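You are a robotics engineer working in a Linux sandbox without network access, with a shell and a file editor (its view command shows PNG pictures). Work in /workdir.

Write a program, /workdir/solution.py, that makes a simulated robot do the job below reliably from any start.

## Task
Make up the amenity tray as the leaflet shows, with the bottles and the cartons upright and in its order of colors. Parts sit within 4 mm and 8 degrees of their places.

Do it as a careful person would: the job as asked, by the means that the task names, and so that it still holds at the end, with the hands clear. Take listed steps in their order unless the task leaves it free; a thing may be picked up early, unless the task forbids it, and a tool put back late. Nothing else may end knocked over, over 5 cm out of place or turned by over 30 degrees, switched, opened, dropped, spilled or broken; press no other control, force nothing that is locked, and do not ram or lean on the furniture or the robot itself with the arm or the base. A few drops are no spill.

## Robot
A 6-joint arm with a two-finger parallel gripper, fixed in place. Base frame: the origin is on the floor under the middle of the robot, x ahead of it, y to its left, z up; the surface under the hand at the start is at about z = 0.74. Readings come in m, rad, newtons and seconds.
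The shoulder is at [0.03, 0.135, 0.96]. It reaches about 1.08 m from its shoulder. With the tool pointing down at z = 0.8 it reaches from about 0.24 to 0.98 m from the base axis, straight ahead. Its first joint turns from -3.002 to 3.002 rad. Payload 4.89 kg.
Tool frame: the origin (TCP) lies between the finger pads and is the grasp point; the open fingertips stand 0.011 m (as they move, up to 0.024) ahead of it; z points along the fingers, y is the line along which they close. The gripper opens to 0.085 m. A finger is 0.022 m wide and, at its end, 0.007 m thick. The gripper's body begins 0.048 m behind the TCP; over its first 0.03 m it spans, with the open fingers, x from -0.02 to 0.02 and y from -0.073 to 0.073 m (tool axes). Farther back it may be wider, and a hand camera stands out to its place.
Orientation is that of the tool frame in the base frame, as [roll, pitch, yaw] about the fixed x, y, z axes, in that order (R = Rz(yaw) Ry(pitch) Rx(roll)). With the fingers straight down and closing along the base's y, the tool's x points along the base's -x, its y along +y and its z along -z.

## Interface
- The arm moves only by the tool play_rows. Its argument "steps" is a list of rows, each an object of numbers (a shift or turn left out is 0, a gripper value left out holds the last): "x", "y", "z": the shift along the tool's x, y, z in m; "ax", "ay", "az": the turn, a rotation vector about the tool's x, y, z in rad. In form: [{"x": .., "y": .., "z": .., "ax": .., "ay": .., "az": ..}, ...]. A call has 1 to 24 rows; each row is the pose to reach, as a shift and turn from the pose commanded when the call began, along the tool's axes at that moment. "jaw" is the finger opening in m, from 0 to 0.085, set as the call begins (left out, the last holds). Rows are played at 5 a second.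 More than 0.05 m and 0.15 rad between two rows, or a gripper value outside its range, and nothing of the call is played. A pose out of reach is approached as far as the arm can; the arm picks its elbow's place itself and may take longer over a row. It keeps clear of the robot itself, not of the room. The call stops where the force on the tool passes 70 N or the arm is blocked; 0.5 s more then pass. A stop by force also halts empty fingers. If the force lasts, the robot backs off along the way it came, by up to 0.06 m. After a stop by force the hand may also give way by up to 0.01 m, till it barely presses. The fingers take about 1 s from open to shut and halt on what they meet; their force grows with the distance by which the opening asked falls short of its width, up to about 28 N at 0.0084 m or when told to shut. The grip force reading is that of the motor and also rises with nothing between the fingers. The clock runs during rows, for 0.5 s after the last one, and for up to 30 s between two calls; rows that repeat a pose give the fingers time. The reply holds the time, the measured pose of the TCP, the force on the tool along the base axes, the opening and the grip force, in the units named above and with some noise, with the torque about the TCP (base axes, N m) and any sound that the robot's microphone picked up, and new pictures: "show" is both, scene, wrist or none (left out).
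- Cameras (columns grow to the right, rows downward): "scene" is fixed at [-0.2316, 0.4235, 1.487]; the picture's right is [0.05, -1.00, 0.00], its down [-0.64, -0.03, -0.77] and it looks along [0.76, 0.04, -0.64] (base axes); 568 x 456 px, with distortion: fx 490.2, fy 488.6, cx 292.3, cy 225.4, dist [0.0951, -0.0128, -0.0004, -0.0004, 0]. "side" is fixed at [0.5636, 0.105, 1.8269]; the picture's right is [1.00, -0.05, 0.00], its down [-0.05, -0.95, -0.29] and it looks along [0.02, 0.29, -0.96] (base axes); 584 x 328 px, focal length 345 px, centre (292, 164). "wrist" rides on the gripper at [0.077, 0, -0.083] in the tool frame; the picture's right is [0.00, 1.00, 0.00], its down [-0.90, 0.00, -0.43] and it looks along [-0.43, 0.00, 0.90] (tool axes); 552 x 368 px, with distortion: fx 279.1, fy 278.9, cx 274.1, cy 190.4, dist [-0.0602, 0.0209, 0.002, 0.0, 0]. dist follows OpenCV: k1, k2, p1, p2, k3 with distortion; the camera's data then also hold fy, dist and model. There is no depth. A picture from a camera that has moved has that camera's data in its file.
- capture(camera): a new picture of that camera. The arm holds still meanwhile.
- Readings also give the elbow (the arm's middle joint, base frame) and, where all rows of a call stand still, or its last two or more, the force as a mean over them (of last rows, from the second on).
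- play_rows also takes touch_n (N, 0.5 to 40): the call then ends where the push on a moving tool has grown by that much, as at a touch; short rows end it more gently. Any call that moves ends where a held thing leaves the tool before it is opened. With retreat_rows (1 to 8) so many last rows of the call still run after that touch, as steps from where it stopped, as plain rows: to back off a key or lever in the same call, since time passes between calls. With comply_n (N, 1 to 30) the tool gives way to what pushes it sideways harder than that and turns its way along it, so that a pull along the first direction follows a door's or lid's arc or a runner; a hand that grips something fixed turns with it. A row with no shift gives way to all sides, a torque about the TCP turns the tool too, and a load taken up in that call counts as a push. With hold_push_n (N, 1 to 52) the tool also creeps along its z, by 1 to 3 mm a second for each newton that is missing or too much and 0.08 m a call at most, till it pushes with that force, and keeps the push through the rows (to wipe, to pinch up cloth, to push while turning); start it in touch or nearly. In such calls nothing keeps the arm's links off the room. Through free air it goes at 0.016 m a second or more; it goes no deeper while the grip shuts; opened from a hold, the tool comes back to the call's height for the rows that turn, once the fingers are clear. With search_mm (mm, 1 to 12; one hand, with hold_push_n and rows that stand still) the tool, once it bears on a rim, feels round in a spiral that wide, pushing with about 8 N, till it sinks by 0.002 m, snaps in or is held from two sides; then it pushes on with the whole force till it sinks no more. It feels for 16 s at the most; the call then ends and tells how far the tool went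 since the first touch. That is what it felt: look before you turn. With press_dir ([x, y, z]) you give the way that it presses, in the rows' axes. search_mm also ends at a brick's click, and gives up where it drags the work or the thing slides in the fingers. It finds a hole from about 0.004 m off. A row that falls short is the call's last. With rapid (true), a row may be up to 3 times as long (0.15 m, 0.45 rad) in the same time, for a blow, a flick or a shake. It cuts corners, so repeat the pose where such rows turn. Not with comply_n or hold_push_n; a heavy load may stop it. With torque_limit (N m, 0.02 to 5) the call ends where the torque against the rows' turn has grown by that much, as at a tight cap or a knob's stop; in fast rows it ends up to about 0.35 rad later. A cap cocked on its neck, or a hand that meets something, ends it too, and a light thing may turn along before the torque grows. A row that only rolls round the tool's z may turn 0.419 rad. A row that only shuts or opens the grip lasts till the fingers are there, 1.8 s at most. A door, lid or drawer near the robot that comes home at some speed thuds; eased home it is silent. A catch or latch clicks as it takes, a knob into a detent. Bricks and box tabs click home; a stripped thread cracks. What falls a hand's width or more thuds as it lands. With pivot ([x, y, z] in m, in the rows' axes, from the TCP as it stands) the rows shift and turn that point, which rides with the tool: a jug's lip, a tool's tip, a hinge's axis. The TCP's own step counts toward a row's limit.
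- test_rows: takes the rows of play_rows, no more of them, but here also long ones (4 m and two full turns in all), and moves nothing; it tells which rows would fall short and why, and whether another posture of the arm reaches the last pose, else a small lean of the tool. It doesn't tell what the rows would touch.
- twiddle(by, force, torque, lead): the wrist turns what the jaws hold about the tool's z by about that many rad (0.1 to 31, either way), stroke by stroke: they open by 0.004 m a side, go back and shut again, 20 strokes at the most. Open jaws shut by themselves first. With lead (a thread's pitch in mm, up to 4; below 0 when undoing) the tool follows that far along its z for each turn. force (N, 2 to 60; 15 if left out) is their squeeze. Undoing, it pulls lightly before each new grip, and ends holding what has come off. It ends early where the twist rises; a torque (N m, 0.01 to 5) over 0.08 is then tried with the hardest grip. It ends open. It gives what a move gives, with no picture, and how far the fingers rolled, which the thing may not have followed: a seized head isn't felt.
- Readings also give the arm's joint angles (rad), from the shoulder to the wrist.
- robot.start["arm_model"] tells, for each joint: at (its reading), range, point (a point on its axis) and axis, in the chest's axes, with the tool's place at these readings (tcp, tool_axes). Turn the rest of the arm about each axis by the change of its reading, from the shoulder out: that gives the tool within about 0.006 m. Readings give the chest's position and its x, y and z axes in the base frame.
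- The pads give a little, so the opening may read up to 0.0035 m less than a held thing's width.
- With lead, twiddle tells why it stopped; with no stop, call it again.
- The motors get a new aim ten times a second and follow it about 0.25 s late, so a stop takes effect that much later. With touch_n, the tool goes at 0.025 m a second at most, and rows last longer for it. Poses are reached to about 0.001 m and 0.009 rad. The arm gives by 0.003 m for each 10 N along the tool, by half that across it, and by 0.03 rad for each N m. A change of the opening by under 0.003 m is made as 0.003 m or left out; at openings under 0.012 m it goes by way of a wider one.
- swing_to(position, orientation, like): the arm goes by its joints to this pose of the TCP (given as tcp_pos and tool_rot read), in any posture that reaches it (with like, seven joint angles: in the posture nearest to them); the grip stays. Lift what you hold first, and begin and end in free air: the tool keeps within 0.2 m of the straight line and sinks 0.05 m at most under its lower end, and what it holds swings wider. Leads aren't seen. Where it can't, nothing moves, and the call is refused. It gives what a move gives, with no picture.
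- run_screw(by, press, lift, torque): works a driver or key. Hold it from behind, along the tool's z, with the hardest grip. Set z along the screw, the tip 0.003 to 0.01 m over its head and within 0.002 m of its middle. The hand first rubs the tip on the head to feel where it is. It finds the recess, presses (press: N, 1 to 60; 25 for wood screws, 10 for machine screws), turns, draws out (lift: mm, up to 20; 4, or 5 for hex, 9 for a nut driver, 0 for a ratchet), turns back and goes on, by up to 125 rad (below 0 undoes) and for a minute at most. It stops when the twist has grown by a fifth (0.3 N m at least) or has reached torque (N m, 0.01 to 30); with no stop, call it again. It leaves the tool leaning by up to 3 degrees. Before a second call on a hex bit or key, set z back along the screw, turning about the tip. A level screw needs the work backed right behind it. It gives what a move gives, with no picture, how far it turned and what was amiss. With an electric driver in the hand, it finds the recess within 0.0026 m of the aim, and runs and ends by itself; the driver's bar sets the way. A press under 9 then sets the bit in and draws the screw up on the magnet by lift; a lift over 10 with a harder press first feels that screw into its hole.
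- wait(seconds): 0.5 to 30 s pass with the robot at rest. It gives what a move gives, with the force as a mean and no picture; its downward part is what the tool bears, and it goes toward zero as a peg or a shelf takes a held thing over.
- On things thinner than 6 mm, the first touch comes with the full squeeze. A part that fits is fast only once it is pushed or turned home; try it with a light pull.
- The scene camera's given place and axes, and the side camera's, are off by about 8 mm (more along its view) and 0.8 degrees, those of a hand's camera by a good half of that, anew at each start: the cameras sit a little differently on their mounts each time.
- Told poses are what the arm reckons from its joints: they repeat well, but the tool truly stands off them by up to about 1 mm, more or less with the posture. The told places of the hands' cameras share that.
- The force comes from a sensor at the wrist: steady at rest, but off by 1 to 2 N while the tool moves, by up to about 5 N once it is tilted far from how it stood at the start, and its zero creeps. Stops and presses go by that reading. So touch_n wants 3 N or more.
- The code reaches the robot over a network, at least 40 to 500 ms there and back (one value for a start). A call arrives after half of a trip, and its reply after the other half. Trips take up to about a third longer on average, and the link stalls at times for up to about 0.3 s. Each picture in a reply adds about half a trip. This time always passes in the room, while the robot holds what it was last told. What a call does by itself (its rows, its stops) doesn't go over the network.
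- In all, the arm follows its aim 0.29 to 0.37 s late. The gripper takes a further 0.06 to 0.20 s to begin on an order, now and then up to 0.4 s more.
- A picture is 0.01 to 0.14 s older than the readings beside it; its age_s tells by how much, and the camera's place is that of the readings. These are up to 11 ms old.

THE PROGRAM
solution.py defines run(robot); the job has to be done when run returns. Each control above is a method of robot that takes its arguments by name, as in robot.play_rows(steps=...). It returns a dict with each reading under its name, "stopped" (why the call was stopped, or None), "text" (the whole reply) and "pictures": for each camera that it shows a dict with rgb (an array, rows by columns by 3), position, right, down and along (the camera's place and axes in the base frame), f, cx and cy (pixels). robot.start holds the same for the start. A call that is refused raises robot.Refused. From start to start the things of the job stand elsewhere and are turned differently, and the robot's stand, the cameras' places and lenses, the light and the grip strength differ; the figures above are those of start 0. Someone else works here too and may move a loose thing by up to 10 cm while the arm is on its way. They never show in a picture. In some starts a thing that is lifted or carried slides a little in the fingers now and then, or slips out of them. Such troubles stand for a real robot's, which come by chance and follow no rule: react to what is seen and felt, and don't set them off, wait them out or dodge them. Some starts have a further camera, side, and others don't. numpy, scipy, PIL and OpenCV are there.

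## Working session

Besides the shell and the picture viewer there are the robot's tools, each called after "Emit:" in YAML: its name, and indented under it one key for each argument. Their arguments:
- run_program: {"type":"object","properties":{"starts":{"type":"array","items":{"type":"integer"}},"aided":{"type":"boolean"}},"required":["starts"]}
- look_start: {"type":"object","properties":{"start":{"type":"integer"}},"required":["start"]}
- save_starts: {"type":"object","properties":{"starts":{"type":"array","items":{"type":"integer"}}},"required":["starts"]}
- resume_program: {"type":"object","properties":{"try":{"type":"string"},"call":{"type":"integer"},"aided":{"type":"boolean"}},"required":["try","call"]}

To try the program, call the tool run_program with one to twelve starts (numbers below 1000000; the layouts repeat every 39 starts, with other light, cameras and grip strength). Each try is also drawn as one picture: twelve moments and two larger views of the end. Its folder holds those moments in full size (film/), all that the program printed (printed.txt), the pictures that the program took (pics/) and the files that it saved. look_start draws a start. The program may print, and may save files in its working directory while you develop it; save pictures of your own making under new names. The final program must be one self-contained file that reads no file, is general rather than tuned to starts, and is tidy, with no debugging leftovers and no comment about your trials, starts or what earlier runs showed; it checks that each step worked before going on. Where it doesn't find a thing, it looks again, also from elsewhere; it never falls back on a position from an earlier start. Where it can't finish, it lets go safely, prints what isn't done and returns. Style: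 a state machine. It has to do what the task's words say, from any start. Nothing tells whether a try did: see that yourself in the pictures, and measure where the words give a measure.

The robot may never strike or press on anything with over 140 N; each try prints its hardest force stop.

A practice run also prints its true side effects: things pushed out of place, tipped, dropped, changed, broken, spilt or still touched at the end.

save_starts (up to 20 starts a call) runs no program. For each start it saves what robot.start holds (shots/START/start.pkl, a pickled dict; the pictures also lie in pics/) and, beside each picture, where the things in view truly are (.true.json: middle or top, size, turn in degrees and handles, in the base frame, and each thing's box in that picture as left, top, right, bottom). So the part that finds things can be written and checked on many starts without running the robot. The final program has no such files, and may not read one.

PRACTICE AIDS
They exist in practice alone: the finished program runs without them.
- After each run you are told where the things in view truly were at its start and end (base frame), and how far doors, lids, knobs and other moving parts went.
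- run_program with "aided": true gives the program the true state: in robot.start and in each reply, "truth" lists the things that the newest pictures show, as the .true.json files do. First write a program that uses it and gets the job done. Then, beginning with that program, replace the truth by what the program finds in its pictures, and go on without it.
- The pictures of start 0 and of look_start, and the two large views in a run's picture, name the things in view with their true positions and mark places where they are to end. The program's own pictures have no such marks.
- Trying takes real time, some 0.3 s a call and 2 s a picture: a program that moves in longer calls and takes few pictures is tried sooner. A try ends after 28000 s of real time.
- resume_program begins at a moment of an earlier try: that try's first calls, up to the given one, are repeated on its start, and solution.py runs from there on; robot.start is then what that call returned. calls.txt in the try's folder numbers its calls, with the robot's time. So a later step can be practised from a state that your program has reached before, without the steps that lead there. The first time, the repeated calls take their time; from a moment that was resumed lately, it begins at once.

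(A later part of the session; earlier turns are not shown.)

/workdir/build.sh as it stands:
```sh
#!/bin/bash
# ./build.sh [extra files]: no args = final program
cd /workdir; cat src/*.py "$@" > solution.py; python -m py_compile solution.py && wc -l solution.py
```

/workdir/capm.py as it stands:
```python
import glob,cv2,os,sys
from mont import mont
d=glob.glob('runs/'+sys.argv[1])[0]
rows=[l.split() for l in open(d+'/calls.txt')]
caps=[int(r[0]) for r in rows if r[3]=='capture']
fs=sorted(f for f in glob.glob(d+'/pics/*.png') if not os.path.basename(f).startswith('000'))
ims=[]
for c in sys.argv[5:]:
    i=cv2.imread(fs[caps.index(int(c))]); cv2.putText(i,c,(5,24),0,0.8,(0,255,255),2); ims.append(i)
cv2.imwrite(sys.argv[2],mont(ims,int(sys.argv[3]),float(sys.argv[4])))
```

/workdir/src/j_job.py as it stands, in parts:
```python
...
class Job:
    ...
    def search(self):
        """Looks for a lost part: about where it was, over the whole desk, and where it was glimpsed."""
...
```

View /workdir/v/a.png

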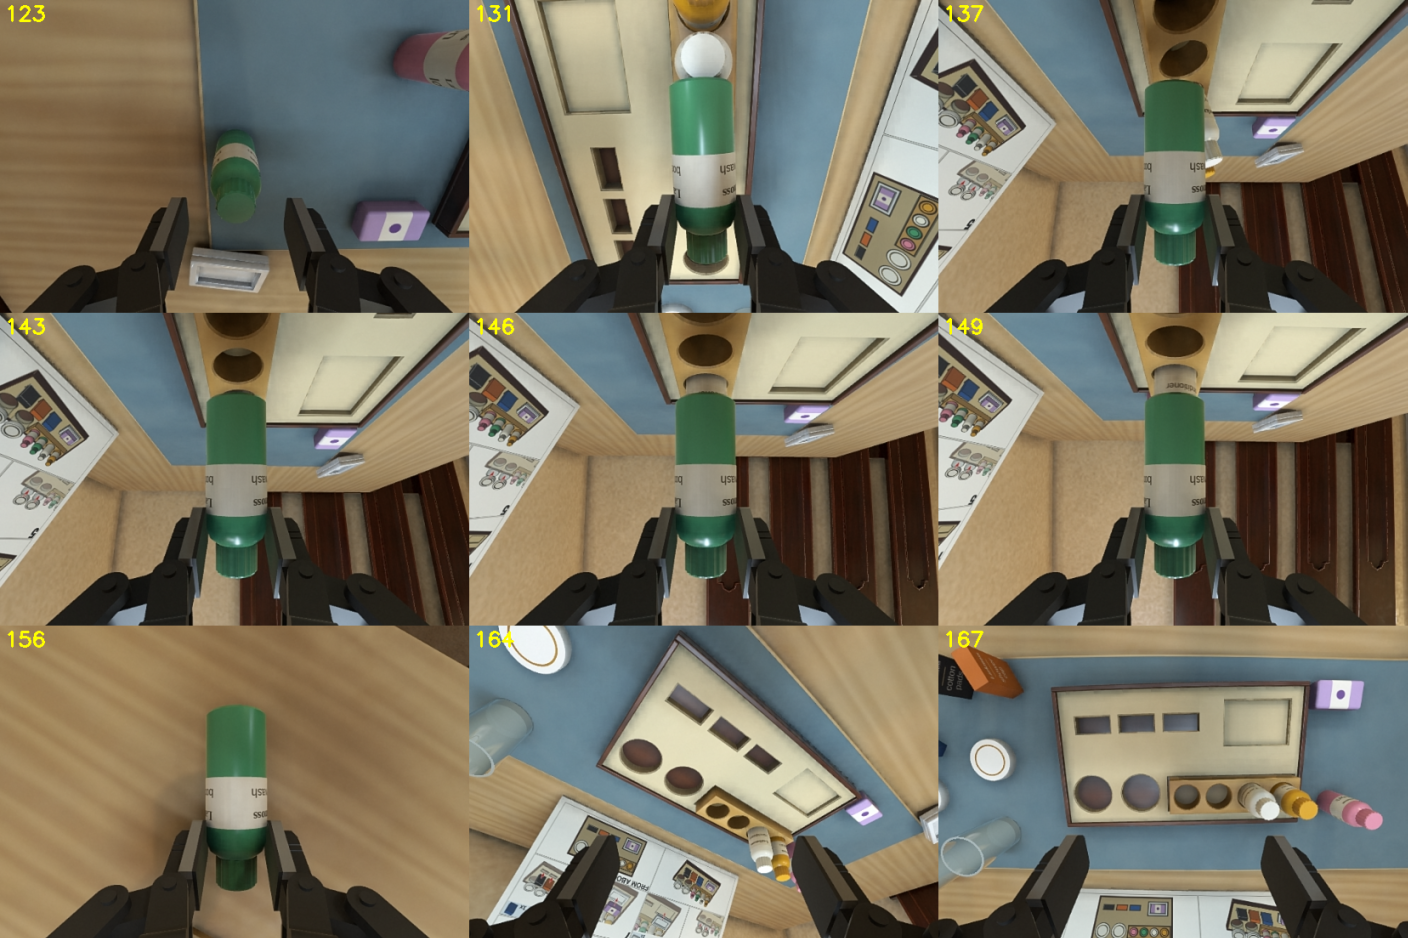

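View /workdir/v/b.png

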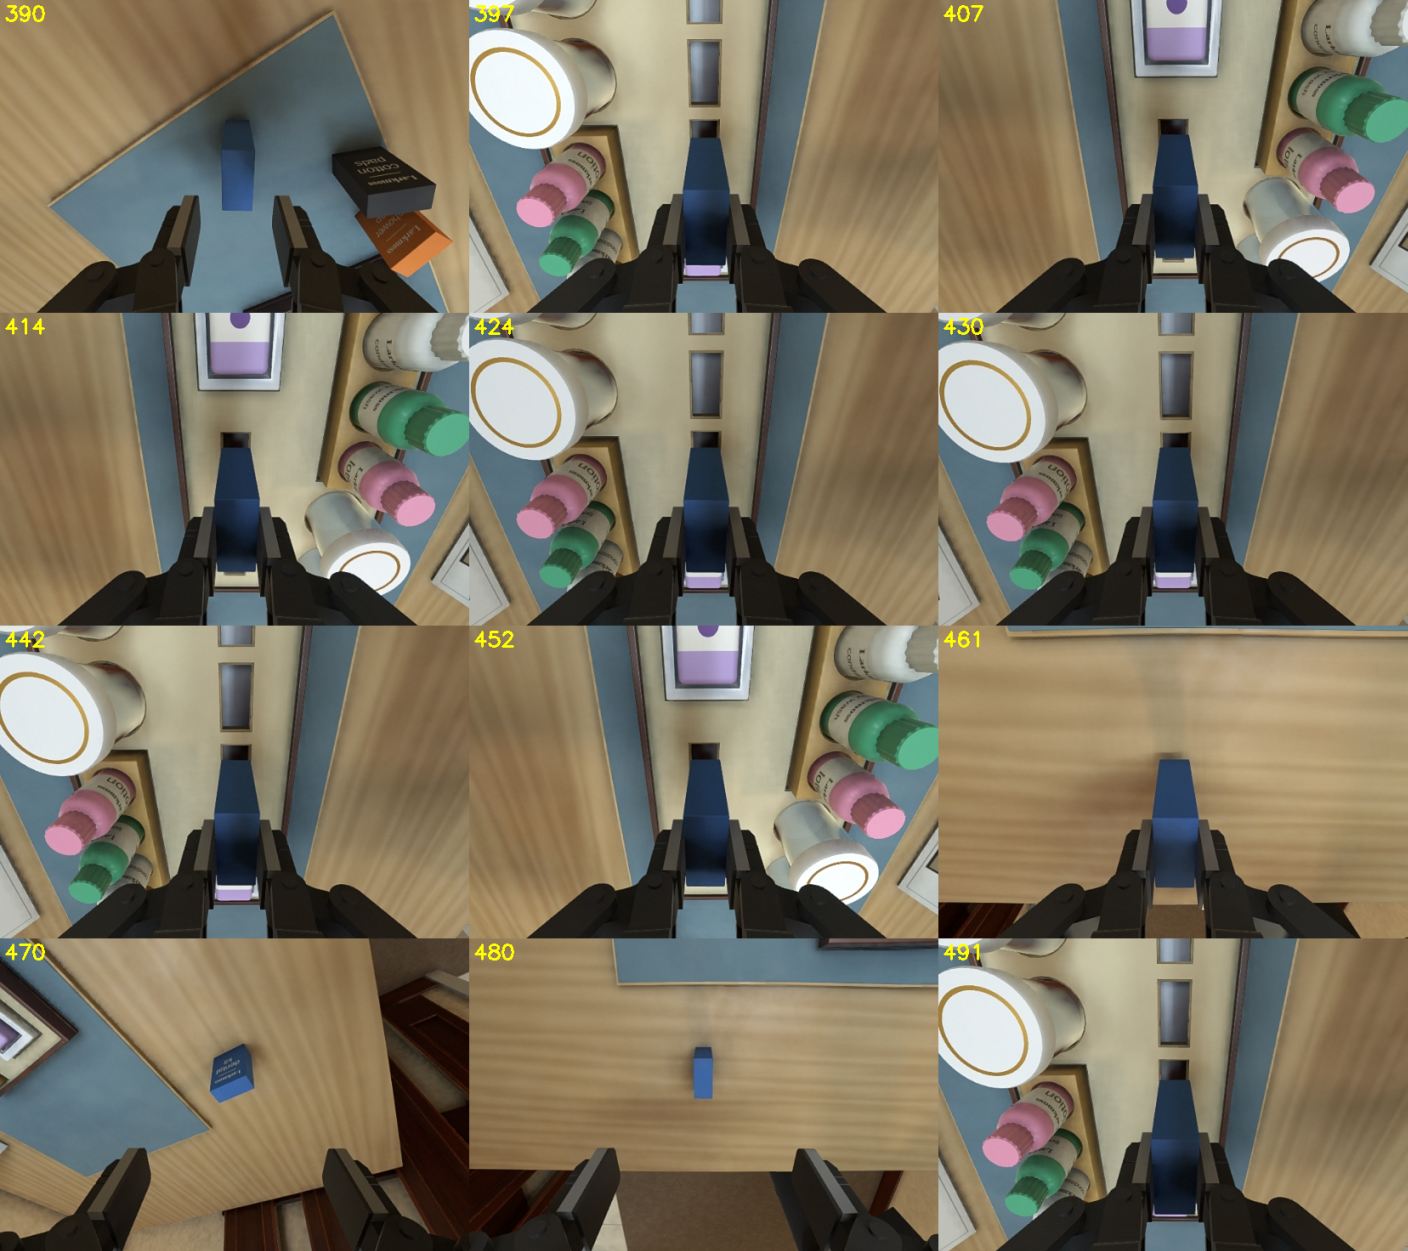

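```bash
cd /workdir; cat dev.py; cat src/h_world.py; ./build.sh dev.py
```

```text
# ======== development wrapper (not part of the final program) ========
import pickle, time, traceback, os, resource
cv2.setNumThreads(1)
np.set_printoptions(precision=2, suppress=True, linewidth=200)
_LOG = []; _CAP = 2600
def LOG(*a):
    _LOG.append(' '.join(str(x) for x in a))
    with open('log.txt', 'a') as f: f.write(_LOG[-1] + '\n')
def MD(d): return np.r_[d[:3] / MM, d[3:] / DEG].round(1)
class Rec:
    def __init__(s, r):
        s.r, s.start, s.Refused, s.calls, s.t, s.pics = r, r.start, r.Refused, [], 0, 0
    def __getattr__(s, n):
        def call(**k):
            try: out = getattr(s.r, n)(**k)
            except s.Refused as e:
                LOG('  REFUSED', n, e); s.calls.append((n, k, None)); raise
            s.t = out.get('t', s.t)
            if s.t > _CAP: raise SystemError('dev time cap')
            if 'leant' in out['text']: LOG('  LEANT', [l for l in out['text'].split('\n') if 'leant' in l])
            s.calls.append((n, k, {**out, 'pictures': {c: {a: b for a, b in p.items() if a != 'rgb'} for c, p in out.get('pictures', {}).items()}}))
            if out.get('stopped'): LOG('  STOP', len(s.calls), out['stopped'].split(';')[0][11:].replace('the force on the tool changed by as much as was asked','touch'), np.array(out['wrist_force']))
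            if 'ound' in out['text'] or 'hear' in out['text']: LOG('  SOUND', len(s.calls), [l for l in out['text'].split('\n') if 'ound' in l or 'hear' in l])
            return out
        return call
def _state(name):
    f = getattr(Job, name)
    def g(s):
        r, W = s.arm.robot, s.world; ih = s.in_hand; c0 = len(r.calls); known = W.known(); tr = W.tray.T; p0 = s.part and s.part.T
        try: nx = f(s)
        except NoWay as e:
            LOG(f'{c0} t{r.t:.0f} {name} NOWAY {e}'); raise
        x = ''
        rel = lambda T: MD(difference(inverse(W.tray.T) @ T, np.eye(4)))
        if name == 'plan' and nx.__name__ == 'approach': x = f'{s.part.name} at {rel(s.part.T)} w{s.grip.width*1e3:.0f}{"" if s.grip.is_proper else "MS"} c{s.grip.cost:.1f} tilt{np.arccos(min(1,-s.aim[2,2]))/DEG:.0f}' + ('' if s.lay_by is None else f' via {rel(s.lay_by)}')
        if name == 'approach' and s.part.T is not None: x = f'moved {MD(difference(s.part.T,p0))}'
        if name == 'grasp': x = f'gap {s.arm.gap*1e3:.1f} jaw {s.arm.jaw*1e3:.1f} F {[c[2]["grip_force"] for c in r.calls[-2:] if c[2] and "grip_force" in c[2]]} f {s.arm.force}'
        if name == 'line_up' and s.in_hand is not None: x = f'gap {s.arm.gap*1e3:.1f} inhand {MD(difference(s.in_hand, ih))} tray {MD(difference(W.tray.T, tr))[[0,1,5]]}'
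        if name == 'set_down': x = f'off {MD(difference(s.arm.tool, s.aim))} f {s.arm.force}'
        if name == 'check' and s.part.T is None: x = 'FAIL'
        if name == 'check' and s.part.T is not None:
            G = W.goal(s.seat) if s.lay_by is None else s.lay_by
            if G is not None: x = f'misfit {MD(difference(aligned(s.part.shape, s.part.T, G), G))}'
        if name == 'search': x = f'{s.part.name} #{s.part.searches} ' + ('none' if s.part.T is None else f'{rel(s.part.T)}' + ('' if s.part.last is None else f' moved {norm((s.part.T-s.part.last)[:3,3])/MM:.1f}'))
        lost = [p.name for p in known if p.T is None and not (name == 'grasp' and s.in_hand is not None)]
        x += ' ' + ' '.join(_NOTE) if _NOTE and name != 'survey' else ''; _NOTE.clear()
        if lost: x += f' LOST {lost}'
        if x or name not in ('choose', 'lift', 'release', 'carry'): LOG(f'{c0} t{r.t:.0f} {name}>{nx and nx.__name__} {x}')
        _SNAP.append(dict(name=name, c0=c0, c1=len(r.calls), parts=[p.T for p in W.parts], tray=W.tray.T, room=W.room, leaflet=[(x.T, x.half) for x in W.leaflet], part=s.part and W.parts.index(s.part), seat=s.seat and W.seats.index(s.seat), in_hand=s.in_hand, ih0=ih, aim=s.aim, lay_by=s.lay_by, mount=s.arm.mount, balance=s.arm.balance, tool=s.arm.tool, width=s.grip and s.grip.width))
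        return nx
    g.__name__ = name; setattr(Job, name, g)
_SNAP = []
_note = Arm.note
def _nt(s, r): _note(s, r); s.force = np.array(r['wrist_force'])
Arm.note = _nt
_fih = fit_in_hand
def fit_in_hand(*a):
    r = _fih(*a); _NOTE.append(f'q{r[1]:.2f}'); return r
_NOTE = []
_refit = World.refit
def _rf(s, thing, view, hiding=()):
    T = thing.T; ok = _refit(s, thing, view, hiding)
    if hiding and thing is not s.tray: _NOTE.append(f'holder {MD(difference(thing.T, T))[[0,1,5]]}')
    if not ok: _NOTE.append(f'REFITFAIL {thing.name}')
    return ok
World.refit = _rf
_judge = World.judge
def _jd(s, *a):
    r = _judge(s, *a)
    if r[1] > .3: _NOTE.append(f'{r[1]:.2f}')
    return r
World.judge = _jd
for _n in 'find_tray read_leaflet survey choose search plan approach grasp lift carry line_up set_down release check recover inspect finish'.split():
    if hasattr(Job, _n): _state(_n)
def run(robot):
    r = Rec(robot); t0 = time.time()
    try: Job(r).run()
    except Exception: LOG(traceback.format_exc()); print(traceback.format_exc()[-600:])
    finally:
        pickle.dump((r.start, r.calls, _SNAP), open('rec.pkl', 'wb'))
        LOG(f'END t{r.t:.0f} calls {len(r.calls)} real {time.time()-t0:.0f} cpu {time.process_time():.0f} mem {resource.getrusage(0).ru_maxrss//1024}')


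# --------------------------------------------------------------------------------------
# What is known of the desk
# --------------------------------------------------------------------------------------

ROOMY = 0.025
HALO = 0.003  # edges this near to a seated part are not told from its own
SURE, LIKELY = 0.6, 0.42  # shares of matching edges


def gap_to(solids, points, radii=0.0):
    """The least distance, up to ROOMY, between each set of balls and the solids."""
    flat = points.reshape(-1, 3)
    radii = np.broadcast_to(radii, points.shape[:-1]).ravel()
    gaps, lowest = np.full(len(flat), ROOMY), flat[:, 2] - radii - ROOMY
    for solid in solids:
        near = np.flatnonzero(lowest < solid.T[2, 3] + np.abs(solid.T[2, :3]) @ solid.half)
        near = near[norm(flat[near] - solid.T[:3, 3]) < solid.radius + radii[near] + ROOMY]
        gaps[near] = np.minimum(gaps[near], solid.distance(flat[near]) - radii[near])
    return gaps.reshape(points.shape[:-1]).min(-1)


def aligned(shape, T, like):
    """Of the poses that look the same as T, the one that is turned most like `like`."""
    x, y, _ = like[:3, 0] @ T[:3, :3]
    return T @ turn(EZ * (np.arctan2(y, x) if shape.is_round else np.pi * (x < 0)))


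def misfit(shape, T, goal):
    """The distance and the angle between two poses of a shape."""
    step = difference(aligned(shape, T, goal), goal)
    return norm(step[:3]), norm(step[3:])


def sits_at(shape, T, goal):
    """Whether a shape at T is down in its place, as far as pictures can tell."""
    distance, angle = misfit(shape, T, goal)
    raised = (apply(aligned(shape, T, goal), shape.hull) - apply(goal, shape.hull))[:, 2].max()
    return distance < 0.004 and angle < 6 * DEG and raised < 0.0035


class Thing:
    """The tray or a part. T is None while it is held or not found.

    `last` is the pose that it had, `glimpse` a place where its color was seen since.
    """

    def __init__(self, name, shape, color):
        self.name, self.shape, self.color = name, shape, color
        self.T = self.last = self.glimpse = None
        self.searches = 0

    def lose(self):
        if self.T is not None:
            self.T, self.last, self.searches = None, self.T, 0


class Seat:
    """A part's place in the tray, or on the part in the seat `under`. It sinks in by `depth`."""

    def __init__(self, shape, color, place, top, depth, under=None):
        self.shape, self.color, self.depth, self.under = shape, color, depth * MM, under
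        self.offset = pose(np.array([*place, top - depth]) * MM + EZ * shape.half[2])
        self.attempts = 0

    def takes(self, part):
        return part.shape is self.shape and part.color == self.color


def leaflet_steps(bottles, cartons):
    """The seats in the order in which the leaflet fills them."""
    stand = Seat(STAND, "bamboo", STAND_POCKET, LINER, 14)
    glasses = [Seat(GLASS, "frosted", at, LINER, 14) for at in GLASS_POCKETS]
    saucer = Seat(SAUCER, "white", SAUCER_POCKET, LINER, 7)
    return [stand, *[Seat(BOTTLE, color, (x, 0), 16, 26, stand) for x, color in zip(HOLES, bottles)],
            *glasses, *[Seat(COVER, "white", (0, 0), 40, 11.5, glass) for glass in glasses],
            saucer, Seat(SOAP, "lilac", (0, 0), 9, 8, saucer),
            *[Seat(CARTON, color, at, LINER, 14) for at, color in zip(CARTON_POCKETS, cartons)]]


class World:
    """The furniture, the tray and the parts, kept up to date from the pictures."""

    def __init__(self):
        self.room = None
        self.leaflet, self.seats = [], []
        self.tray = Thing("tray", TRAY, "cream")
        self.parts = [Thing("soap", SOAP, "lilac"),
                      *[Thing(color + " carton", CARTON, color) for color in CARTON_COLORS],
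                      *[Thing("glass cover", COVER, "white") for _ in GLASS_POCKETS],
                      Thing("saucer", SAUCER, "white"),
                      *[Thing(color + " bottle", BOTTLE, color) for color in BOTTLE_COLORS],
                      Thing("bottle stand", STAND, "bamboo"),
                      *[Thing("glass", GLASS, "frosted") for _ in GLASS_POCKETS]]

    def known(self):
        return [part for part in self.parts if part.T is not None]

    def tops(self):
        return [DESK.at(self.room), BOARD.at(self.room), *TRAY.at(self.tray.T)]

    def obstacles(self, *without):
        parts = [solid for part in self.known() if part not in without for solid in part.shape.at(part.T)]
        return parts + self.leaflet + [wall.at(self.room) for wall in WALLS]

    def blockers(self, thing):
        halos = [solid for part in self.riders(thing) for solid in part.shape.at(part.T, HALO)]
        return self.obstacles(thing) + halos + ([] if thing is self.tray else TRAY.at(self.tray.T))

    def holder(self, seat):
        return self.occupant(seat.under) if seat.under else self.tray

    def goal(self, seat):
        holder = self.holder(seat)
        return None if holder is None else aligned(holder.shape, holder.T, self.tray.T) @ seat.offset

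    def occupant(self, seat):
        goal = self.goal(seat)
        parts = filter(seat.takes, self.known() if goal is not None else ())
        return next((part for part in parts if sits_at(part.shape, part.T, goal)), None)

    def riders(self, thing):
        return list(filter(None, [self.occupant(seat) for seat in self.seats if self.holder(seat) is thing]))

    @contextlib.contextmanager
    def without(self, parts):
        poses = {part: part.T for part in parts}
        for part in poses:
            part.T = None
        yield
        for part, T in poses.items():
            part.T = T

    def seated(self):
        return [part for part in map(self.occupant, self.seats) if part]

    def loose(self):
        seated = self.seated()
        return [part for part in self.known() if part not in seated]

    def ground(self, points, parts=()):
        """The points moved up or down onto the desk, the board, the tray or one of these parts."""
        above = points * (1, 1, 0) + EZ * (BOARD_HEIGHT + 0.2)
        solids = self.tops() + [solid for part in parts for solid in part.shape.at(part.T)]
        drop = np.min([solid.entry(above, above - EZ) for solid in solids], 0)
        return above - EZ * np.minimum(drop, 0.21)[..., None]

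    def rested(self, shape, T):
        """T set level and down on the ground, where it is very nearly so."""
        axis = np.abs(T[2, :3]).argmax()
        lean = swing(T[:3, axis] * np.sign(T[2, axis]), EZ)
        if norm(lean) * shape.half.max() < 0.0015:
            T = nudged(T, np.r_[NOWHERE, lean])
        height = (apply(T, shape.hull) - self.ground(apply(T, shape.hull * 0.9)))[:, 2].min()
        return shifted(T, -EZ * height) if abs(height) < 0.002 else T

    def in_sight(self, thing, view, hiding=()):
        """The share of a thing's near side that a view shows from close enough."""
        if norm(thing.T[:3, 3] - view.eye) > 0.47:
            return 0.0
        facing = outline(thing.shape.edges, apply(inverse(thing.T), view.eye))[2].sum()
        return len(Trace(thing.shape, thing.T, view, self.blockers(thing) + list(hiding), 1).points) / facing

    def move(self, thing, T):
        """Moves a thing with all that sits in it."""
        for rider in self.riders(thing):
            self.move(rider, T @ inverse(thing.T) @ rider.T)
        thing.T = T

    def refit(self, thing, view, hiding=()):
        """Corrects where a thing stands from one view. Tells whether it is still about there."""
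        T, share = fit(thing.shape, thing.T, [view], self.blockers(thing) + list(hiding),
                       prior=stiffness((0.7, 0.7, 0.02), (0.02, 0.02, 0.7)))
        in_sight = self.in_sight(thing, view, hiding)
        if share > LIKELY and in_sight > 0.1:
            self.move(thing, T)
        return share > 0.3 or in_sight < 0.3

    def follow_tray(self, views):
        """Finds the tray anew, in case it has been moved."""
        guesses = [self.tray.T] + [find_tray(view)[0] for view in views]
        level = stiffness((9, 9, 0.02), (0.02, 0.02, 3))
        T, share = max((fit(TRAY, shifted(guess, EZ * (self.tray.T - guess)[2, 3]), views,
                            [solid.at(guess @ inverse(self.tray.T))
                             for part in self.seated() for solid in part.shape.at(part.T, HALO)],
                            (6, 4, 2.5, 1.5, 1), level) for guess in guesses), key=lambda found: found[1])
        if share > LIKELY:
            self.move(self.tray, T)

    def is_gone(self, part, views):
        views = [view for view in views if self.in_sight(part, view) > 0.45]
        if not views:
            return False
        prior = stiffness(1, 2) if len(views) > 1 else stiffness((1, 1, 0.5), (0.3, 0.3, 3))
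        T, share = fit(part.shape, part.T, views, self.blockers(part), prior=prior)
        distance, angle = misfit(part.shape, T, part.T)
        return share < 0.33 or distance > (0.0035 if len(views) > 1 else 0.005) or angle > 5 * DEG

    def is_upside_down(self, part, views):
        """Tells of a seated block, which fits its seat either way up, whether it stands on its head."""
        return not part.shape.is_round and right_way_up(part.shape, part.T, views, self.blockers(part))[0][2, 2] < 0

    def review(self, parts, views):
        """Forgets the parts that the views should show where they were, and don't. Riders vouch for their holder."""
        for part in [part for part in parts if not self.riders(part) and self.is_gone(part, views)]:
            part.lose()

    def judge(self, part, guess, views):
        """The pose that a guess leads to, and its match; 0 if the part can't be there."""
        blockers = self.blockers(part)
        T, share = right_way_up(part.shape, fit(part.shape, guess, views, blockers)[0], views, blockers)
        others = [other for other in self.known() if (other.shape, part.shape) not in NESTING]
        core = apply(T, part.shape.hull * 0.7)
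        crowded = any(other.shape.distance(apply(inverse(other.T), core)).min() < 0 for other in others)
        witnesses = sum(view.sees(apply(T, part.shape.hull), blockers).mean() > 0.25 for view in views)
        floors = [DESK.at(self.room), BOARD.at(self.room), TRAY_FLOOR.at(self.tray.T)]
        sunk = gap_to(floors, apply(T, part.shape.hull)) < -0.005
        if crowded or sunk or witnesses < 2 or gap_to(self.leaflet, core) < 0:
            return T, 0.0
        return T, share * min(1.0, color_match(part, T, views, blockers) / 0.3)

    def locate(self, part, views, enough, askew=False):
        """Looks for a part in these views; takes the best pose if its match is good enough."""
        if not views:
            return
        found = [(None, 0.0)]
        if part.last is not None:
            found += [self.judge(part, T, views) for T in (part.last, polished(part, part.last, views))]
        desk = grid(self.room, np.arange(-0.69, 0.69, 0.006), np.arange(-0.39, 0.44, 0.006))
        ground = self.ground(desk, [other for other in self.seated() if other.color != part.color])
        places = spots(part, views, ground, self.blockers(part), 4)
        part.glimpse = places[0] if places else None
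        for spot in places:
            if max(share for _, share in found) > SURE:
                break
            near = [view for view in views if view.sees(spot[None])[0]]
            found += [self.judge(part, T, near) for T in guesses_at(part, spot, near, askew)]
        T, share = max(found, key=lambda pair: pair[1])
        if share > enough:
            part.T = self.rested(part.shape, T)
1948 solution.py
```

Emit:
run_program:
  starts: [203]
  aided: true

```text
start 203: the program ran to its end; ended at 848 s after 374 calls; force stops 0; side effects: none; picture: runs/017_start203/film.png
truly, at the start (base frame, m): bamboo bottle stand middle [0.37, 0.891, 0.765], turned -80.0 degrees; guest shampoo bottle middle [0.267, 0.697, 0.794], turned 179.0 degrees; guest conditioner bottle middle [0.25, 0.809, 0.794], turned -59.0 degrees; guest body wash bottle middle [0.213, 0.759, 0.794], turned 48.0 degrees; guest lotion bottle middle [0.361, 0.714, 0.794], turned -45.0 degrees; soap saucer middle [0.099, 0.658, 0.755], turned 125.0 degrees; wrapped soap middle [0.267, 0.599, 0.761], turned -45.0 degrees; frosted rinsing glass middle [0.747, 0.402, 0.79], turned 44.0 degrees; glass cover middle [0.664, 0.325, 0.756], turned 103.0 degrees; frosted rinsing glass middle [0.859, 0.37, 0.79], turned -160.0 degrees; glass cover middle [0.781, 0.281, 0.756], turned 53.0 degrees; dental kit carton middle [0.713, 0.24, 0.783], turned 102.0 degrees; shower cap carton middle [0.563, 0.273, 0.783], turned -108.0 degrees; cotton pad carton middle [0.605, 0.231, 0.783], turned 23.0 degrees; amenity tray middle [0.481, 0.502, 0.762], turned -45.0 degrees
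truly, at the end (base frame, m): bamboo bottle stand middle [0.468, 0.586, 0.772], turned 135.0 degrees; guest shampoo bottle middle [0.424, 0.631, 0.806], turned -65.0 degrees; guest conditioner bottle middle [0.454, 0.601, 0.806], turned 37.0 degrees; guest body wash bottle middle [0.484, 0.571, 0.806], turned -11.0 degrees; guest lotion bottle middle [0.513, 0.541, 0.806], turned -166.0 degrees; soap saucer middle [0.379, 0.541, 0.772], turned -45.0 degrees; wrapped soap middle [0.379, 0.542, 0.784], turned -45.0 degrees; frosted rinsing glass middle [0.555, 0.496, 0.796], turned -76.0 degrees; glass cover middle [0.555, 0.496, 0.831], turned 168.0 degrees; frosted rinsing glass middle [0.603, 0.449, 0.796], turned -19.0 degrees; glass cover middle [0.603, 0.449, 0.831], turned -28.0 degrees; dental kit carton middle [0.448, 0.47, 0.789], turned -45.0 degrees; shower cap carton middle [0.49, 0.428, 0.789], turned 135.0 degrees; cotton pad carton middle [0.53, 0.388, 0.789], turned 135.0 degrees; amenity tray middle [0.481, 0.502, 0.762], turned -45.0 degrees; amenity board middle [0.499, 0.52, 0.745], turned -45.0 degrees
The tray is made up as the leaflet shows.
```

```bash
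cd /workdir && cp final_015.py solution.py; cat src/i_plan.py; grep -n "def fit_in_hand" -A32 src/*.py | cut -d- -f3- | head -50; sed -n '/^class Arm/,$p' src/g_arm.py
```

```text
# --------------------------------------------------------------------------------------
# Choosing grasps and free ways
# --------------------------------------------------------------------------------------

STANDOFF = 0.05
LIFT = 0.03
BITES = (8, 11, 14, 19, 25)

# The faces that the fingers may take: the turn that brings them across y, their distance,
# their x and z ranges, and the (x, z, cost) of each point that the hand may aim at.
ACROSS_Y, ACROSS_X, ACROSS_Z = np.eye(4), turn(EZ * np.pi / 2), turn(EX * np.pi / 2)
FACES = {
    STAND: [(ACROSS_Y, 46, (-86, 86), (-16, 16), [(0, 0, 0), (-42, 0, 3), (42, 0, 3), (-70, 0, 7), (70, 0, 7)]),
            (ACROSS_Z, 32, (-86, 86), (-23, 23), [(0, 0, 1), (-70, 0, 7), (70, 0, 7)])],
    SAUCER: [(ACROSS_Y, 56, (-42, 42), (-9, 9), [(0, 0, 0), (-26, 0, 1.5), (26, 0, 1.5)]),
             (ACROSS_Z, 18, (-42, 42), (-28, 28), [(0, 0, 2), (-26, 0, 2), (26, 0, 2)])],
    SOAP: [(ACROSS_Y, 36, (-31, 31), (-11, 11), [(0, 0, 0), (-16, 0, 1.5), (16, 0, 1.5)]),
           (ACROSS_X, 62, (-18, 18), (-11, 11), [(0, 0, 1)])],
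    CARTON: [(ACROSS_Y, 20, (-22, 22), (-33, 33), [(0, 12, 0), (0, -12, 0.5)]),
             (ACROSS_X, 44, (-10, 10), (-33, 33), [(0, 16, 1), (0, -16, 1.5)])],
    BOTTLE: [(ACROSS_Y, 32, (-4, 4), (-42, 21), [(0, 10, 0), (0, -8, 0), (0, -28, 0.5)]),
             (ACROSS_Y, 21.6, (-4, 4), (30, 44.5), [(0, 38, 2)])],
    GLASS: [(ACROSS_Y, 54, (-4, 4), (-40, 40), [(0, 22, 0)]),
            (ACROSS_Y, 52, (-4, 4), (-40, 20), [(0, 0, 0.5), (0, -22, 0.5)])],
    COVER: [(ACROSS_Y, 59.5, (-4, 4), (-6.5, 6.5), [(0, 0, 0)])],
}


class NoWay(Exception):
    """No free way leads to a pose, or a move was stopped."""


class Grip:
    """The tool's pose in a part's frame. A makeshift grip has to span more than the part's width."""

    def __init__(self, T, width, cost=0.0, span=None):
        self.T, self.width, self.cost = T, width, cost
        self.is_proper, self.span = span is None, span or width

    @property
    def balls(self):
        """The hand's outline, shut and a little open."""
        return np.vstack([hand_balls(self.width), hand_balls(self.span + 0.006)])

    def clears(self, shape):
        balls = hand_balls(self.span + 0.004)
        return gap_to(shape.solids, apply(self.T, balls[:, :3]), balls[:, 3]) > 0.001


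@functools.lru_cache(None)
def proper_grips(shape):
    """Grips with the pads flat on a part. The low cover may also be taken with the pads' corners."""
    grips, sides = {}, (0, -8, 8) if shape is COVER else (0,)
    for across, width, xs, zs, aims in FACES[shape]:
        face, tip = box(xs, (-1, 1), zs), fingertip(width * MM)
        for (x, z, cost), pitch, bite, side in itertools.product(aims, range(-180, 180, 15), BITES, sides):
            aim = pose(np.array([x, 0, z]) * MM) @ turn(EY * pitch * DEG) @ DOWN
            ahead = face.entry(apply(aim, -EZ), aim[:3, 3]) - 1 + bite * MM
            grip = Grip(across @ aim @ pose((side * MM, 0, ahead - tip)), width * MM, cost + 12 / bite + abs(side) / 3)
            if grip.clears(shape):
                grips.setdefault(tuple(np.round(grip.T, 4).flat), grip)
    return list(grips.values())


@functools.lru_cache(None)
def makeshift_grips(shape):
    """Grips that take a part askew or by little of it: good enough to bring it to a free spot."""
    grips, draw = [], np.random.default_rng(0).uniform
    pad = lattice(np.linspace(-11, 11, 5), [0], range(-32, 1, 4)) * MM
    for (across, width, xs, zs, _), _ in itertools.product(FACES[shape], range(600 if shape.is_round else 3000)):
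        aim = np.array([draw(xs[0] + 4, xs[1] - 4), 0, draw(zs[0] + 3, zs[1] - 3)])
        skew, side, beyond = unit(draw(-1, 1, 3) * (1, 0, 1)) * max(draw(-10, 28), 0) * DEG, draw(-5, 5), draw(1.5, 9)
        tip = (turn(EZ * draw(0, 15 * DEG) * shape.is_round) @ across @ pose(aim * MM) @ turn(EY * draw(-np.pi, np.pi))
               @ turn(skew) @ pose(np.array([side, 0, beyond + width / 2 * abs(skew[0])]) * MM))
        ends = apply(tip, pad + EY * 0.1), apply(tip, pad - EY * 0.1)
        high, low = (0.1 - 0.2 * min(solid.entry(*ends[::s]).min() for solid in shape.solids) for s in (1, -1))
        span = max(round(high + low, 3), width * MM)
        grip = Grip(tip @ pose((0, (high - low) / 2, -fingertip(width * MM))), width * MM,
                    3 + norm(skew) / (6 * DEG) + norm(aim) / 12 + 6 / beyond, span)
        if span < min(WIDE - 0.008, width * MM + 0.016) and grip.clears(shape):
            grips.append(grip)
    return grips


def spun(shape, T):
    """Poses that look the same as T. A round part gets a level y axis in one of them."""
    if not shape.is_round:
        return T @ turn(np.array([[0], [np.pi]]) * EZ)
    if abs(T[2, 2]) < np.cos(3 * DEG):
        T = aligned(shape, T, turn(EY * np.pi / 2))
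    return T @ turn(np.arange(0, 360, 15)[:, None] * DEG * EZ)


def shortfall(value, wanted):
    return np.maximum(1 - value / wanted, 0) ** 2


class Planner:
    """Finds tool poses and ways that are within reach and clear of everything known."""

    def __init__(self, world, kinematics):
        self.world, self.kinematics = world, kinematics
        self.failures = []  # tool poses at which something went wrong

    def room(self, tools, balls, solids):
        """The least gap between the solids and the hand or arm; negative out of reach."""
        spare, _, arm = self.kinematics.solve(tools)
        gap = np.minimum(gap_to(solids, apply(tools, balls[..., :3]), balls[..., 3]), gap_to(solids, arm, 0.075))
        return np.where(spare < 0, -1.0, gap)

    def tightness(self, tools, balls, part, holder):
        """A cost for how little room the hand has at these poses and on its way in; inf for none."""
        obstacles = self.world.obstacles(part, holder)
        under = self.room(tools, balls, self.world.tops() + (holder.shape.at(holder.T) if holder else []))
        beside = np.where(under > 0.0014, ROOMY, 0)
        for poses in (tools, backed(tools, STANDOFF)):
            free = beside > 0.001
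            if free.any():
                beside[free] = np.minimum(beside[free], self.room(poses[free], balls[free], obstacles))
        costs = 2 * shortfall(under, 0.004) + 5 * shortfall(beside, 0.012) + shortfall(beside, ROOMY)
        return np.where(beside > 0.001, costs, np.inf)

    def holds(self, part, T, grips, holder=None):
        """For each grip the best tool pose on the part at pose T, and its cost."""
        tools = spun(part.shape, T)[:, None] @ np.array([grip.T for grip in grips])
        tilt, roll = np.arccos(np.clip(-tools[..., 2, 2], -1, 1)), np.abs(tools[..., 2, 1])
        spare = np.min([self.kinematics.solve(poses)[0]
                        for poses in (tools, backed(tools, STANDOFF), shifted(tools, EZ * LIFT))], 0)
        costs, options = np.full(tilt.shape, np.inf), np.argwhere((tilt < 63 * DEG) & (roll < 0.68) & (spare > 0))
        for first in range(0, len(options), 500):
            spins, kinds = options[first:first + 500].T
            balls = np.array([grips[k].balls for k in kinds])
            costs[spins, kinds] = self.tightness(tools[spins, kinds], balls, part, holder)
        costs += (tilt / (30 * DEG)) ** 2 + tilt + (roll / 0.2) ** 2 + shortfall(np.abs(spare), 0.04)
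        for failed in self.failures:
            costs += 6 * shortfall(norm(((tools - failed) * (1, 1, 1, 25)).reshape(*costs.shape, -1)), 1.5)
        best = costs.argmin(0), np.arange(len(grips))
        return tools[best], costs[best]

    def lay_bys(self, part, near):
        """The poses in which a part can be left on a free spot of the desk.

        A cover doesn't stay on its edge; it is left aslant, to settle on its rim.
        """
        spots = apply(self.world.room, lattice(range(-450, 451, 50), (-230, -270), [-10]) * MM)
        clear = np.min([solid.distance(spots) for solid in self.world.obstacles(part)], 0)
        radius = norm((spots - self.kinematics.base)[:, :2])
        sideways = np.abs(apply(inverse(self.world.room), spots)[:, 0])
        spot = spots[np.argmin(30 * shortfall(clear, 0.17) + 30 * shortfall(radius, 0.56) + norm(spots - near)
                               + 3 * np.maximum(sideways - 0.35, 0))]
        lying, hover = (65 * DEG, 0.02) if part.shape is COVER else (90 * DEG, 0.0)
        turns = pose(axes=self.world.room[:3, :3]) @ resting_turns(part.shape, lying)
        heights = part.shape.depth(turns) + hover * (np.abs(turns[:, 2, 2]) < 0.9)
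        return shifted(turns, spot + heights[:, None] * EZ)

    def seating(self, part, seat, grips):
        """The cost of seating a part with each grip."""
        goal, holder = self.world.goal(seat), self.world.holder(seat)
        is_clear = gap_to(self.world.obstacles(part, holder), apply(goal, part.shape.hull)) > 0
        usable = [is_clear and grip.is_proper for grip in grips]
        return np.where(usable, self.holds(part, goal, grips, holder)[1], np.inf)

    def transfer(self, part, seat, makeshift):
        """The next move of a part towards its seat, or without a seat to a free spot.

        Gives the grip, the tool pose that takes it, and the lay-by pose where the part has to be
        set down first (None if it goes straight to the seat); or None if nothing works.
        """
        grips = proper_grips(part.shape)
        if makeshift:
            more = makeshift_grips(part.shape)
            grips = grips + list(itertools.compress(more, np.isfinite(self.holds(part, part.T, more)[1])))
        effort = np.array([grip.cost for grip in grips]) + 9
        tools, pick = self.holds(part, part.T, grips)
        put = self.seating(part, seat, grips) if seat else pick
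        direct = pick + effort + put
        if np.isinf(pick.min() + put.min()):
            return None
        if seat and direct.min() < 21:
            return grips[direct.argmin()], tools[direct.argmin()], None
        stops = list(self.lay_bys(part, part.T[:3, 3]))
        at_stop = [self.holds(part, T, grips)[1] for T in stops]
        if seat:
            to_go = np.array([np.inf] * len(stops) + [0])
            stops, at_stop = stops + [None], at_stop + [put]
        else:
            to_go = np.array([10 * (1 - T[2, 2]) for T in stops])
        for _ in range(3):
            onward = at_stop + to_go[:, None] + effort
            to_go = np.minimum(to_go, (at_stop + onward.min(0)).min(1))
        stop, k = np.unravel_index((onward + pick).argmin(), onward.shape)
        return (grips[k], tools[k], stops[stop]) if np.isfinite(onward[stop, k] + pick[k]) else None

    def hindrances(self, part, seat, makeshift):
        """The fewest neighbors that have to go before a part can be taken and seated.

        Seated ones come into question only along with makeshift grips.
        """
        def has_room(gone):
            with world.without(gone):
                return np.isfinite(self.holds(part, part.T, grips)[1].min() + self.seating(part, seat, proper).min())

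        world, proper = self.world, proper_grips(part.shape)
        grips = proper + (makeshift_grips(part.shape) if makeshift else [])
        hull = apply(np.array([part.T, world.goal(seat)]), part.shape.hull).reshape(-1, 3)
        gaps = {other: other.shape.distance(apply(inverse(other.T), hull)).min() for other in world.known()}
        others = (world.seated() if makeshift else []) + sorted(world.loose(), key=gaps.get, reverse=True)
        gone = [other for other in others if other not in (part, world.holder(seat)) and gaps[other] < 0.14]
        if not gone or not has_room(gone):
            return []
        for other in list(gone):
            if has_room(set(gone) - {other}):
                gone.remove(other)
        return [top for other in reversed(gone) for top in world.riders(other) or [other]]

    def next_move(self, part, seat):
        """The part to move next so that this one gets into its seat, with its move; or None."""
        for makeshift in (False, True):
            move = self.transfer(part, seat, makeshift)
            if move:
                return part, *move
            for other in self.hindrances(part, seat, makeshift):
                move = self.transfer(other, None, makeshift)
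                if move:
                    return other, *move
        return None

    def put_down(self, part, grip, places):
        """The best of these (pose, holder) pairs for a held part, and the tool pose there."""
        for rise in (0, 0.002, 0.004) if places[0][1] else (0, 0.003, 0.007, 0.012):
            holds = [self.holds(part, shifted(T, EZ * rise), [grip], holder) for T, holder in places]
            costs = [cost[0] - 5 * T[2, 2] for (T, _), (_, cost) in zip(places, holds)]
            if np.isfinite(min(costs)):
                return places[np.argmin(costs)][0], holds[np.argmin(costs)][0][0]
        return None, None

    def opening(self, part, tool, width):
        """A jaw opening that leaves the fingers room on both of their sides."""
        obstacles, snug = self.world.obstacles(part), width + 0.006
        beside = self.room(tool, hand_balls(snug), obstacles)
        for margin in (0.009, 0.007, 0.005, 0.004):
            balls = hand_balls(width + 2 * margin)
            if (self.room(tool, balls, obstacles) > min(0.7 * margin, beside)
                    and self.room(tool, balls, self.world.tops()) > 0.0015):
                return width + 2 * margin
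        return snug

    def surroundings(self):
        """All that a hand may meet down among the parts, those just let go included."""
        left = [part for part in self.world.parts if part.T is None and part.last is not None]
        return self.world.tops() + self.world.obstacles() + [s for part in left for s in part.shape.at(part.last)]

    def airspace(self):
        """What a hand has to clear on its way, wherever the loose parts may stand by then."""
        return self.world.obstacles() + [PARTS_LAYER.at(self.world.room)]

    def is_free(self, start, goal, balls, solids):
        gaps = self.room(self.kinematics.way(start, goal), balls, solids)
        return gaps[-1] > -0.003 and gaps.min() > min(gaps[0], gaps[-1], 0.012) - 0.001

    def ways_up(self, tool, balls):
        """Poses in the free air that the tool can go straight to, the nearest first."""
        need = max(BOARD_HEIGHT + 0.12 - (apply(tool, balls[:, :3])[:, 2] - balls[:, 3]).min(), 0)
        inward = unit((self.kinematics.base - tool[:3, 3]) * (1, 1, 0))
        steps = lattice((0, 0.03, 0.07, 0.13), (0, 0.02, 0.05, 0.09, 0.14, 0.2, -0.06, -0.13))
        tops = shifted(tool, (need + steps[:, :1]) * EZ + steps[:, 1:] * inward)[np.argsort(norm(steps))]
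        solids = self.surroundings()
        for top in tops[self.room(tops, balls, self.airspace()) > 0.012]:
            if self.is_free(tool, top, balls, solids):
                yield top

    def route(self, start, goal, balls):
        """The stations of a free way to the goal."""
        airspace = self.airspace()
        if self.room(self.kinematics.way(start, goal), balls, airspace).min() > 0.005:
            return [goal]
        if norm((goal - start)[:2, 3]) < 0.06 and self.is_free(start, goal, balls, self.surroundings()):
            return [goal]
        for count in (1, 4, 16):
            ends = [list(itertools.islice(self.ways_up(tool, balls), count)) for tool in (start, goal)]
            for a, b in itertools.product(*ends):
                if self.room(self.kinematics.way(a, b), balls, airspace).min() > 0.005:
                    return [a, b, goal]
        raise NoWay("no free way")

    def viewpoint(self, camera, target, heading, pitch, distance):
        """A free tool pose whose camera looks at the target about as asked.

        The camera stands on the side opposite to `heading`; `pitch` is its angle from plumb.
        """
        options = lattice((0, -20, 20, -45, 45, -90, 90, 180), (0, 8, 16, 24, 32, 40, -15, -30),
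                          (1, 1.15, 0.88, 1.3, 1.6))
        headings = heading + options[:, 0] * DEG
        outward = unit((target - self.kinematics.base) * (1, 1, 0))
        ahead = np.stack([np.cos(headings), np.sin(headings), 0 * headings], -1)
        leans = np.cross(ahead * (pitch - 18 * DEG) + outward * options[:, 1:2] * DEG, EZ)
        sights = apply(camera, unit((0, -0.13, 1)) * distance * options[:, 2:])
        tools = tool_pose(target, headings, leans) @ pose(-sights)
        costs = np.abs(options - (0, 0, 1)) @ (0.5, 1, 80)
        costs[self.room(tools, hand_balls(WIDE), self.airspace()) < 0.013] = np.inf
        if np.isinf(costs.min()):
            raise NoWay("no free viewpoint")
        return tools[costs.argmin()]
src/f_find.py:116:def fit_in_hand(part, in_hand, tool, view):
    """The pose of a held part, which may have slid, swung or come square in the fingers, and its match."""
    across = in_hand[1, :3]
    face = across * ((1, 1, 0) if part.shape.is_round else np.abs(across) == np.abs(across).max())
    skew = swing(rotate(in_hand, face), EY)
    squarings = turn(np.linspace(0, 1, 1 + round(norm(skew) / (6 * DEG)))[:, None] * skew)
    swings = np.vstack(tool @ turn(np.arange(-50, 51, 5)[:, None] * DEG * EY) @ squarings[:, None] @ in_hand)
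    slides = rotate(tool, lattice(np.arange(-12, 13, 1.5), [0], np.arange(-9, 19, 1.5)) * MM)
    prior = stiffness((0.7, 0.5, 0.7), np.add((0.3, 1.5, 0.2), norm(skew) / DEG / 8), tool)
    fits = [fit(part.shape, T, [view], (), (4, 2.5, 1.8, 1.3), prior)
            for T in (tool @ in_hand, *likeliest(part, swings, slides, [view], 0.001, 3))]
    scores = [evidence(part.shape, T, [view], (), 1.3) for T, _ in fits]
    return fits[np.argmax(scores) if max(scores) > 1.1 * scores[0] + 2 else 0]
class Arm:
    """Plays absolute poses on the robot and keeps its latest readings."""

    def __init__(self, robot):
        self.robot, self.kinematics = robot, Kinematics(robot.start)
        self.mount, self.balance, self.camera_readings = np.eye(4), 1.0, []
        self.note(robot.start)
        self.jaw = min(self.gap, WIDE)

    def note(self, reply):
        self.tool = pose(reply["tcp_pos"], Rotation.from_euler("xyz", reply["tool_rot"]).as_matrix())
        self.gap, self.squeeze, self.stopped = reply["finger_gap"], reply["grip_force"], reply["stopped"]

    def play(self, poses, **options):
        """One row for each pose. Tells whether all of them were played."""
        for first in range(0, len(poses), 24):
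            origin = self.tool if first == 0 else poses[first - 1]
            steps = difference(inverse(origin) @ np.array(poses[first:first + 24]), np.eye(4))
            rows = [dict(zip(("x", "y", "z", "ax", "ay", "az"), map(float, step))) for step in steps]
            self.note(self.robot.play_rows(steps=rows, **options))
            if self.stopped:
                return False
        return True

    def move(self, *stations, speed=0.1, **options):
        """Goes straight from station to station; `speed` may be given for each leg."""
        legs = zip((self.tool, *stations), stations, np.broadcast_to(speed, len(stations)))
        return self.play(np.vstack([paced(self.kinematics.way(a, b), v) for a, b, v in legs]), **options)

    def set_jaw(self, opening):
        self.jaw = float(np.clip(opening, 0, WIDE))
        self.play([self.tool] * 2, jaw=self.jaw)

    def wait(self, seconds=0.5):
        self.note(self.robot.wait(seconds=seconds))

    def picture(self):
        """A view from the hand camera, with the arm at rest."""
        self.wait()
        picture = self.robot.capture(camera="wrist")["pictures"]["wrist"]
        view = View(picture, self.mount, [solid.at(self.tool) for solid in finger_solids(self.gap)], self.balance)
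        self.camera_readings.append(difference(inverse(self.tool) @ view.told, np.eye(4)))
        return view

    def fixed_views(self):
        names = [name for name in self.robot.start["pictures"] if name != "wrist"]
        return [View(self.robot.capture(camera=name)["pictures"][name]) for name in names]

    @property
    def camera(self):
        """The hand camera's pose in the tool frame."""
        return nudged(np.eye(4), np.mean(self.camera_readings, 0)) @ self.mount
```

```bash
cd /workdir && cat runs/016_start203/pics/012_wrist.json | tr -d '\n ' | cut -c1-600; echo; python - <<'E'
import glob,re,numpy as np
out=[]
for f in sorted(glob.glob('runs/01[1247]_*/log.txt')):
    name=None
    for l in open(f):
        m=re.search(r'plan>approach (.*?) at',l)
        if m: name=m.group(1)
        m=re.search(r'inhand \[(.*?)\]',l)
        if m:
            v=np.array(m.group(1).split(),float)
            if np.abs(v[:3]).max()>2.5 or np.abs(v[3:]).max()>3: out.append((f[5:17],name,v))
print(len(out))
for o in sorted(out,key=lambda o:-abs(o[2][4]))[:25]: print(*o)
E
```

```text
{"position":[0.4781,0.5438,1.0104],"right":[-1.0,-0.0025,-0.0004],"down":[-0.0024,0.9992,-0.0403],"along":[0.0005,-0.0403,-0.9992],"f":279.1,"cx":274.1,"cy":190.4,"fy":278.9,"dist":[-0.0602,0.0209,0.002,0.0,0],"model":"radial","age_s":0.038}

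16
012_start124 orange carton [ -1.7  -0.6  -4.5  -0.1 -13.8  -0. ]
012_start124 orange carton [ -4.6   0.1  -7.6   0.  -12.5  -0. ]
012_start124 orange carton [  1.7   0.4   7.3   0.2 -11.9   0. ]
012_start121 glass [-1.7 -0.1  6.3  0.2 -9.1 -0. ]
012_start121 glass [ 2.2  0.2  0.2 -0.1  9.  -0. ]
012_start135 white bottle [0.5 0.1 1.3 0.  3.8 0. ]
011_start84/ bottle stand [-0.3  0.5 -0.3  5.5  1.2  2.6]
012_start122 soap [ 0.8  0.3  3.7 -0.   1.1  0. ]
012_start126 black carton [-1.5 -0.   5.8  0.1 -1.  -0. ]
011_start105 bottle stand [ 0.  -1.2  1.1  5.5  0.5 -0.3]
011_start105 bottle stand [0.9 0.3 2.  3.8 0.3 3. ]
011_start80/ saucer [ 0.1 -0.5  2.7  0.1  0.2 -0.1]
011_start89/ bottle stand [-0.2 -1.1 -1.2  9.9  0.1 -1.5]
014_start140 glass [ 0.2  0.   5.9 -0.   0.1  0. ]
012_start118 bottle stand [-0.9  0.   3.2 -0.1  0.   0.1]
017_start203 blue carton [-0.   0.   4.9 -0.1  0.   0. ]
```

```bash
cd /workdir && sed -n '119,137p' runs/016_start203/calls.txt | tr '\n' ';'; cat > peek.py <<'E'
import numpy as np
from PIL import Image
def run(robot):
    s=robot.start
    print({k:s[k] for k in ('t','tcp_pos','tool_rot','wrist_force','finger_gap','grip_force','stopped') if k in s})
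    ims=[]
    for c in ('wrist','scene'):
        r=robot.capture(camera=c); Image.fromarray(np.uint8(r['pictures'][c]['rgb'])).save('peek_'+c+'.png')
E
cp peek.py solution.py
```

```text
119 281.5 s capture;120 283.8 s play_rows;121 287.3 s play_rows;122 288.6 s wait;123 289.0 s capture;124 292.3 s play_rows;125 294.8 s play_rows;126 297.5 s play_rows;127 303.4 s play_rows;128 309.2 s play_rows;129 313.8 s play_rows;130 315.3 s wait;131 315.6 s capture;132 321.8 s play_rows;133 327.7 s play_rows;134 333.5 s play_rows;135 338.7 s play_rows;136 340.1 s wait;137 340.4 s capture;
```

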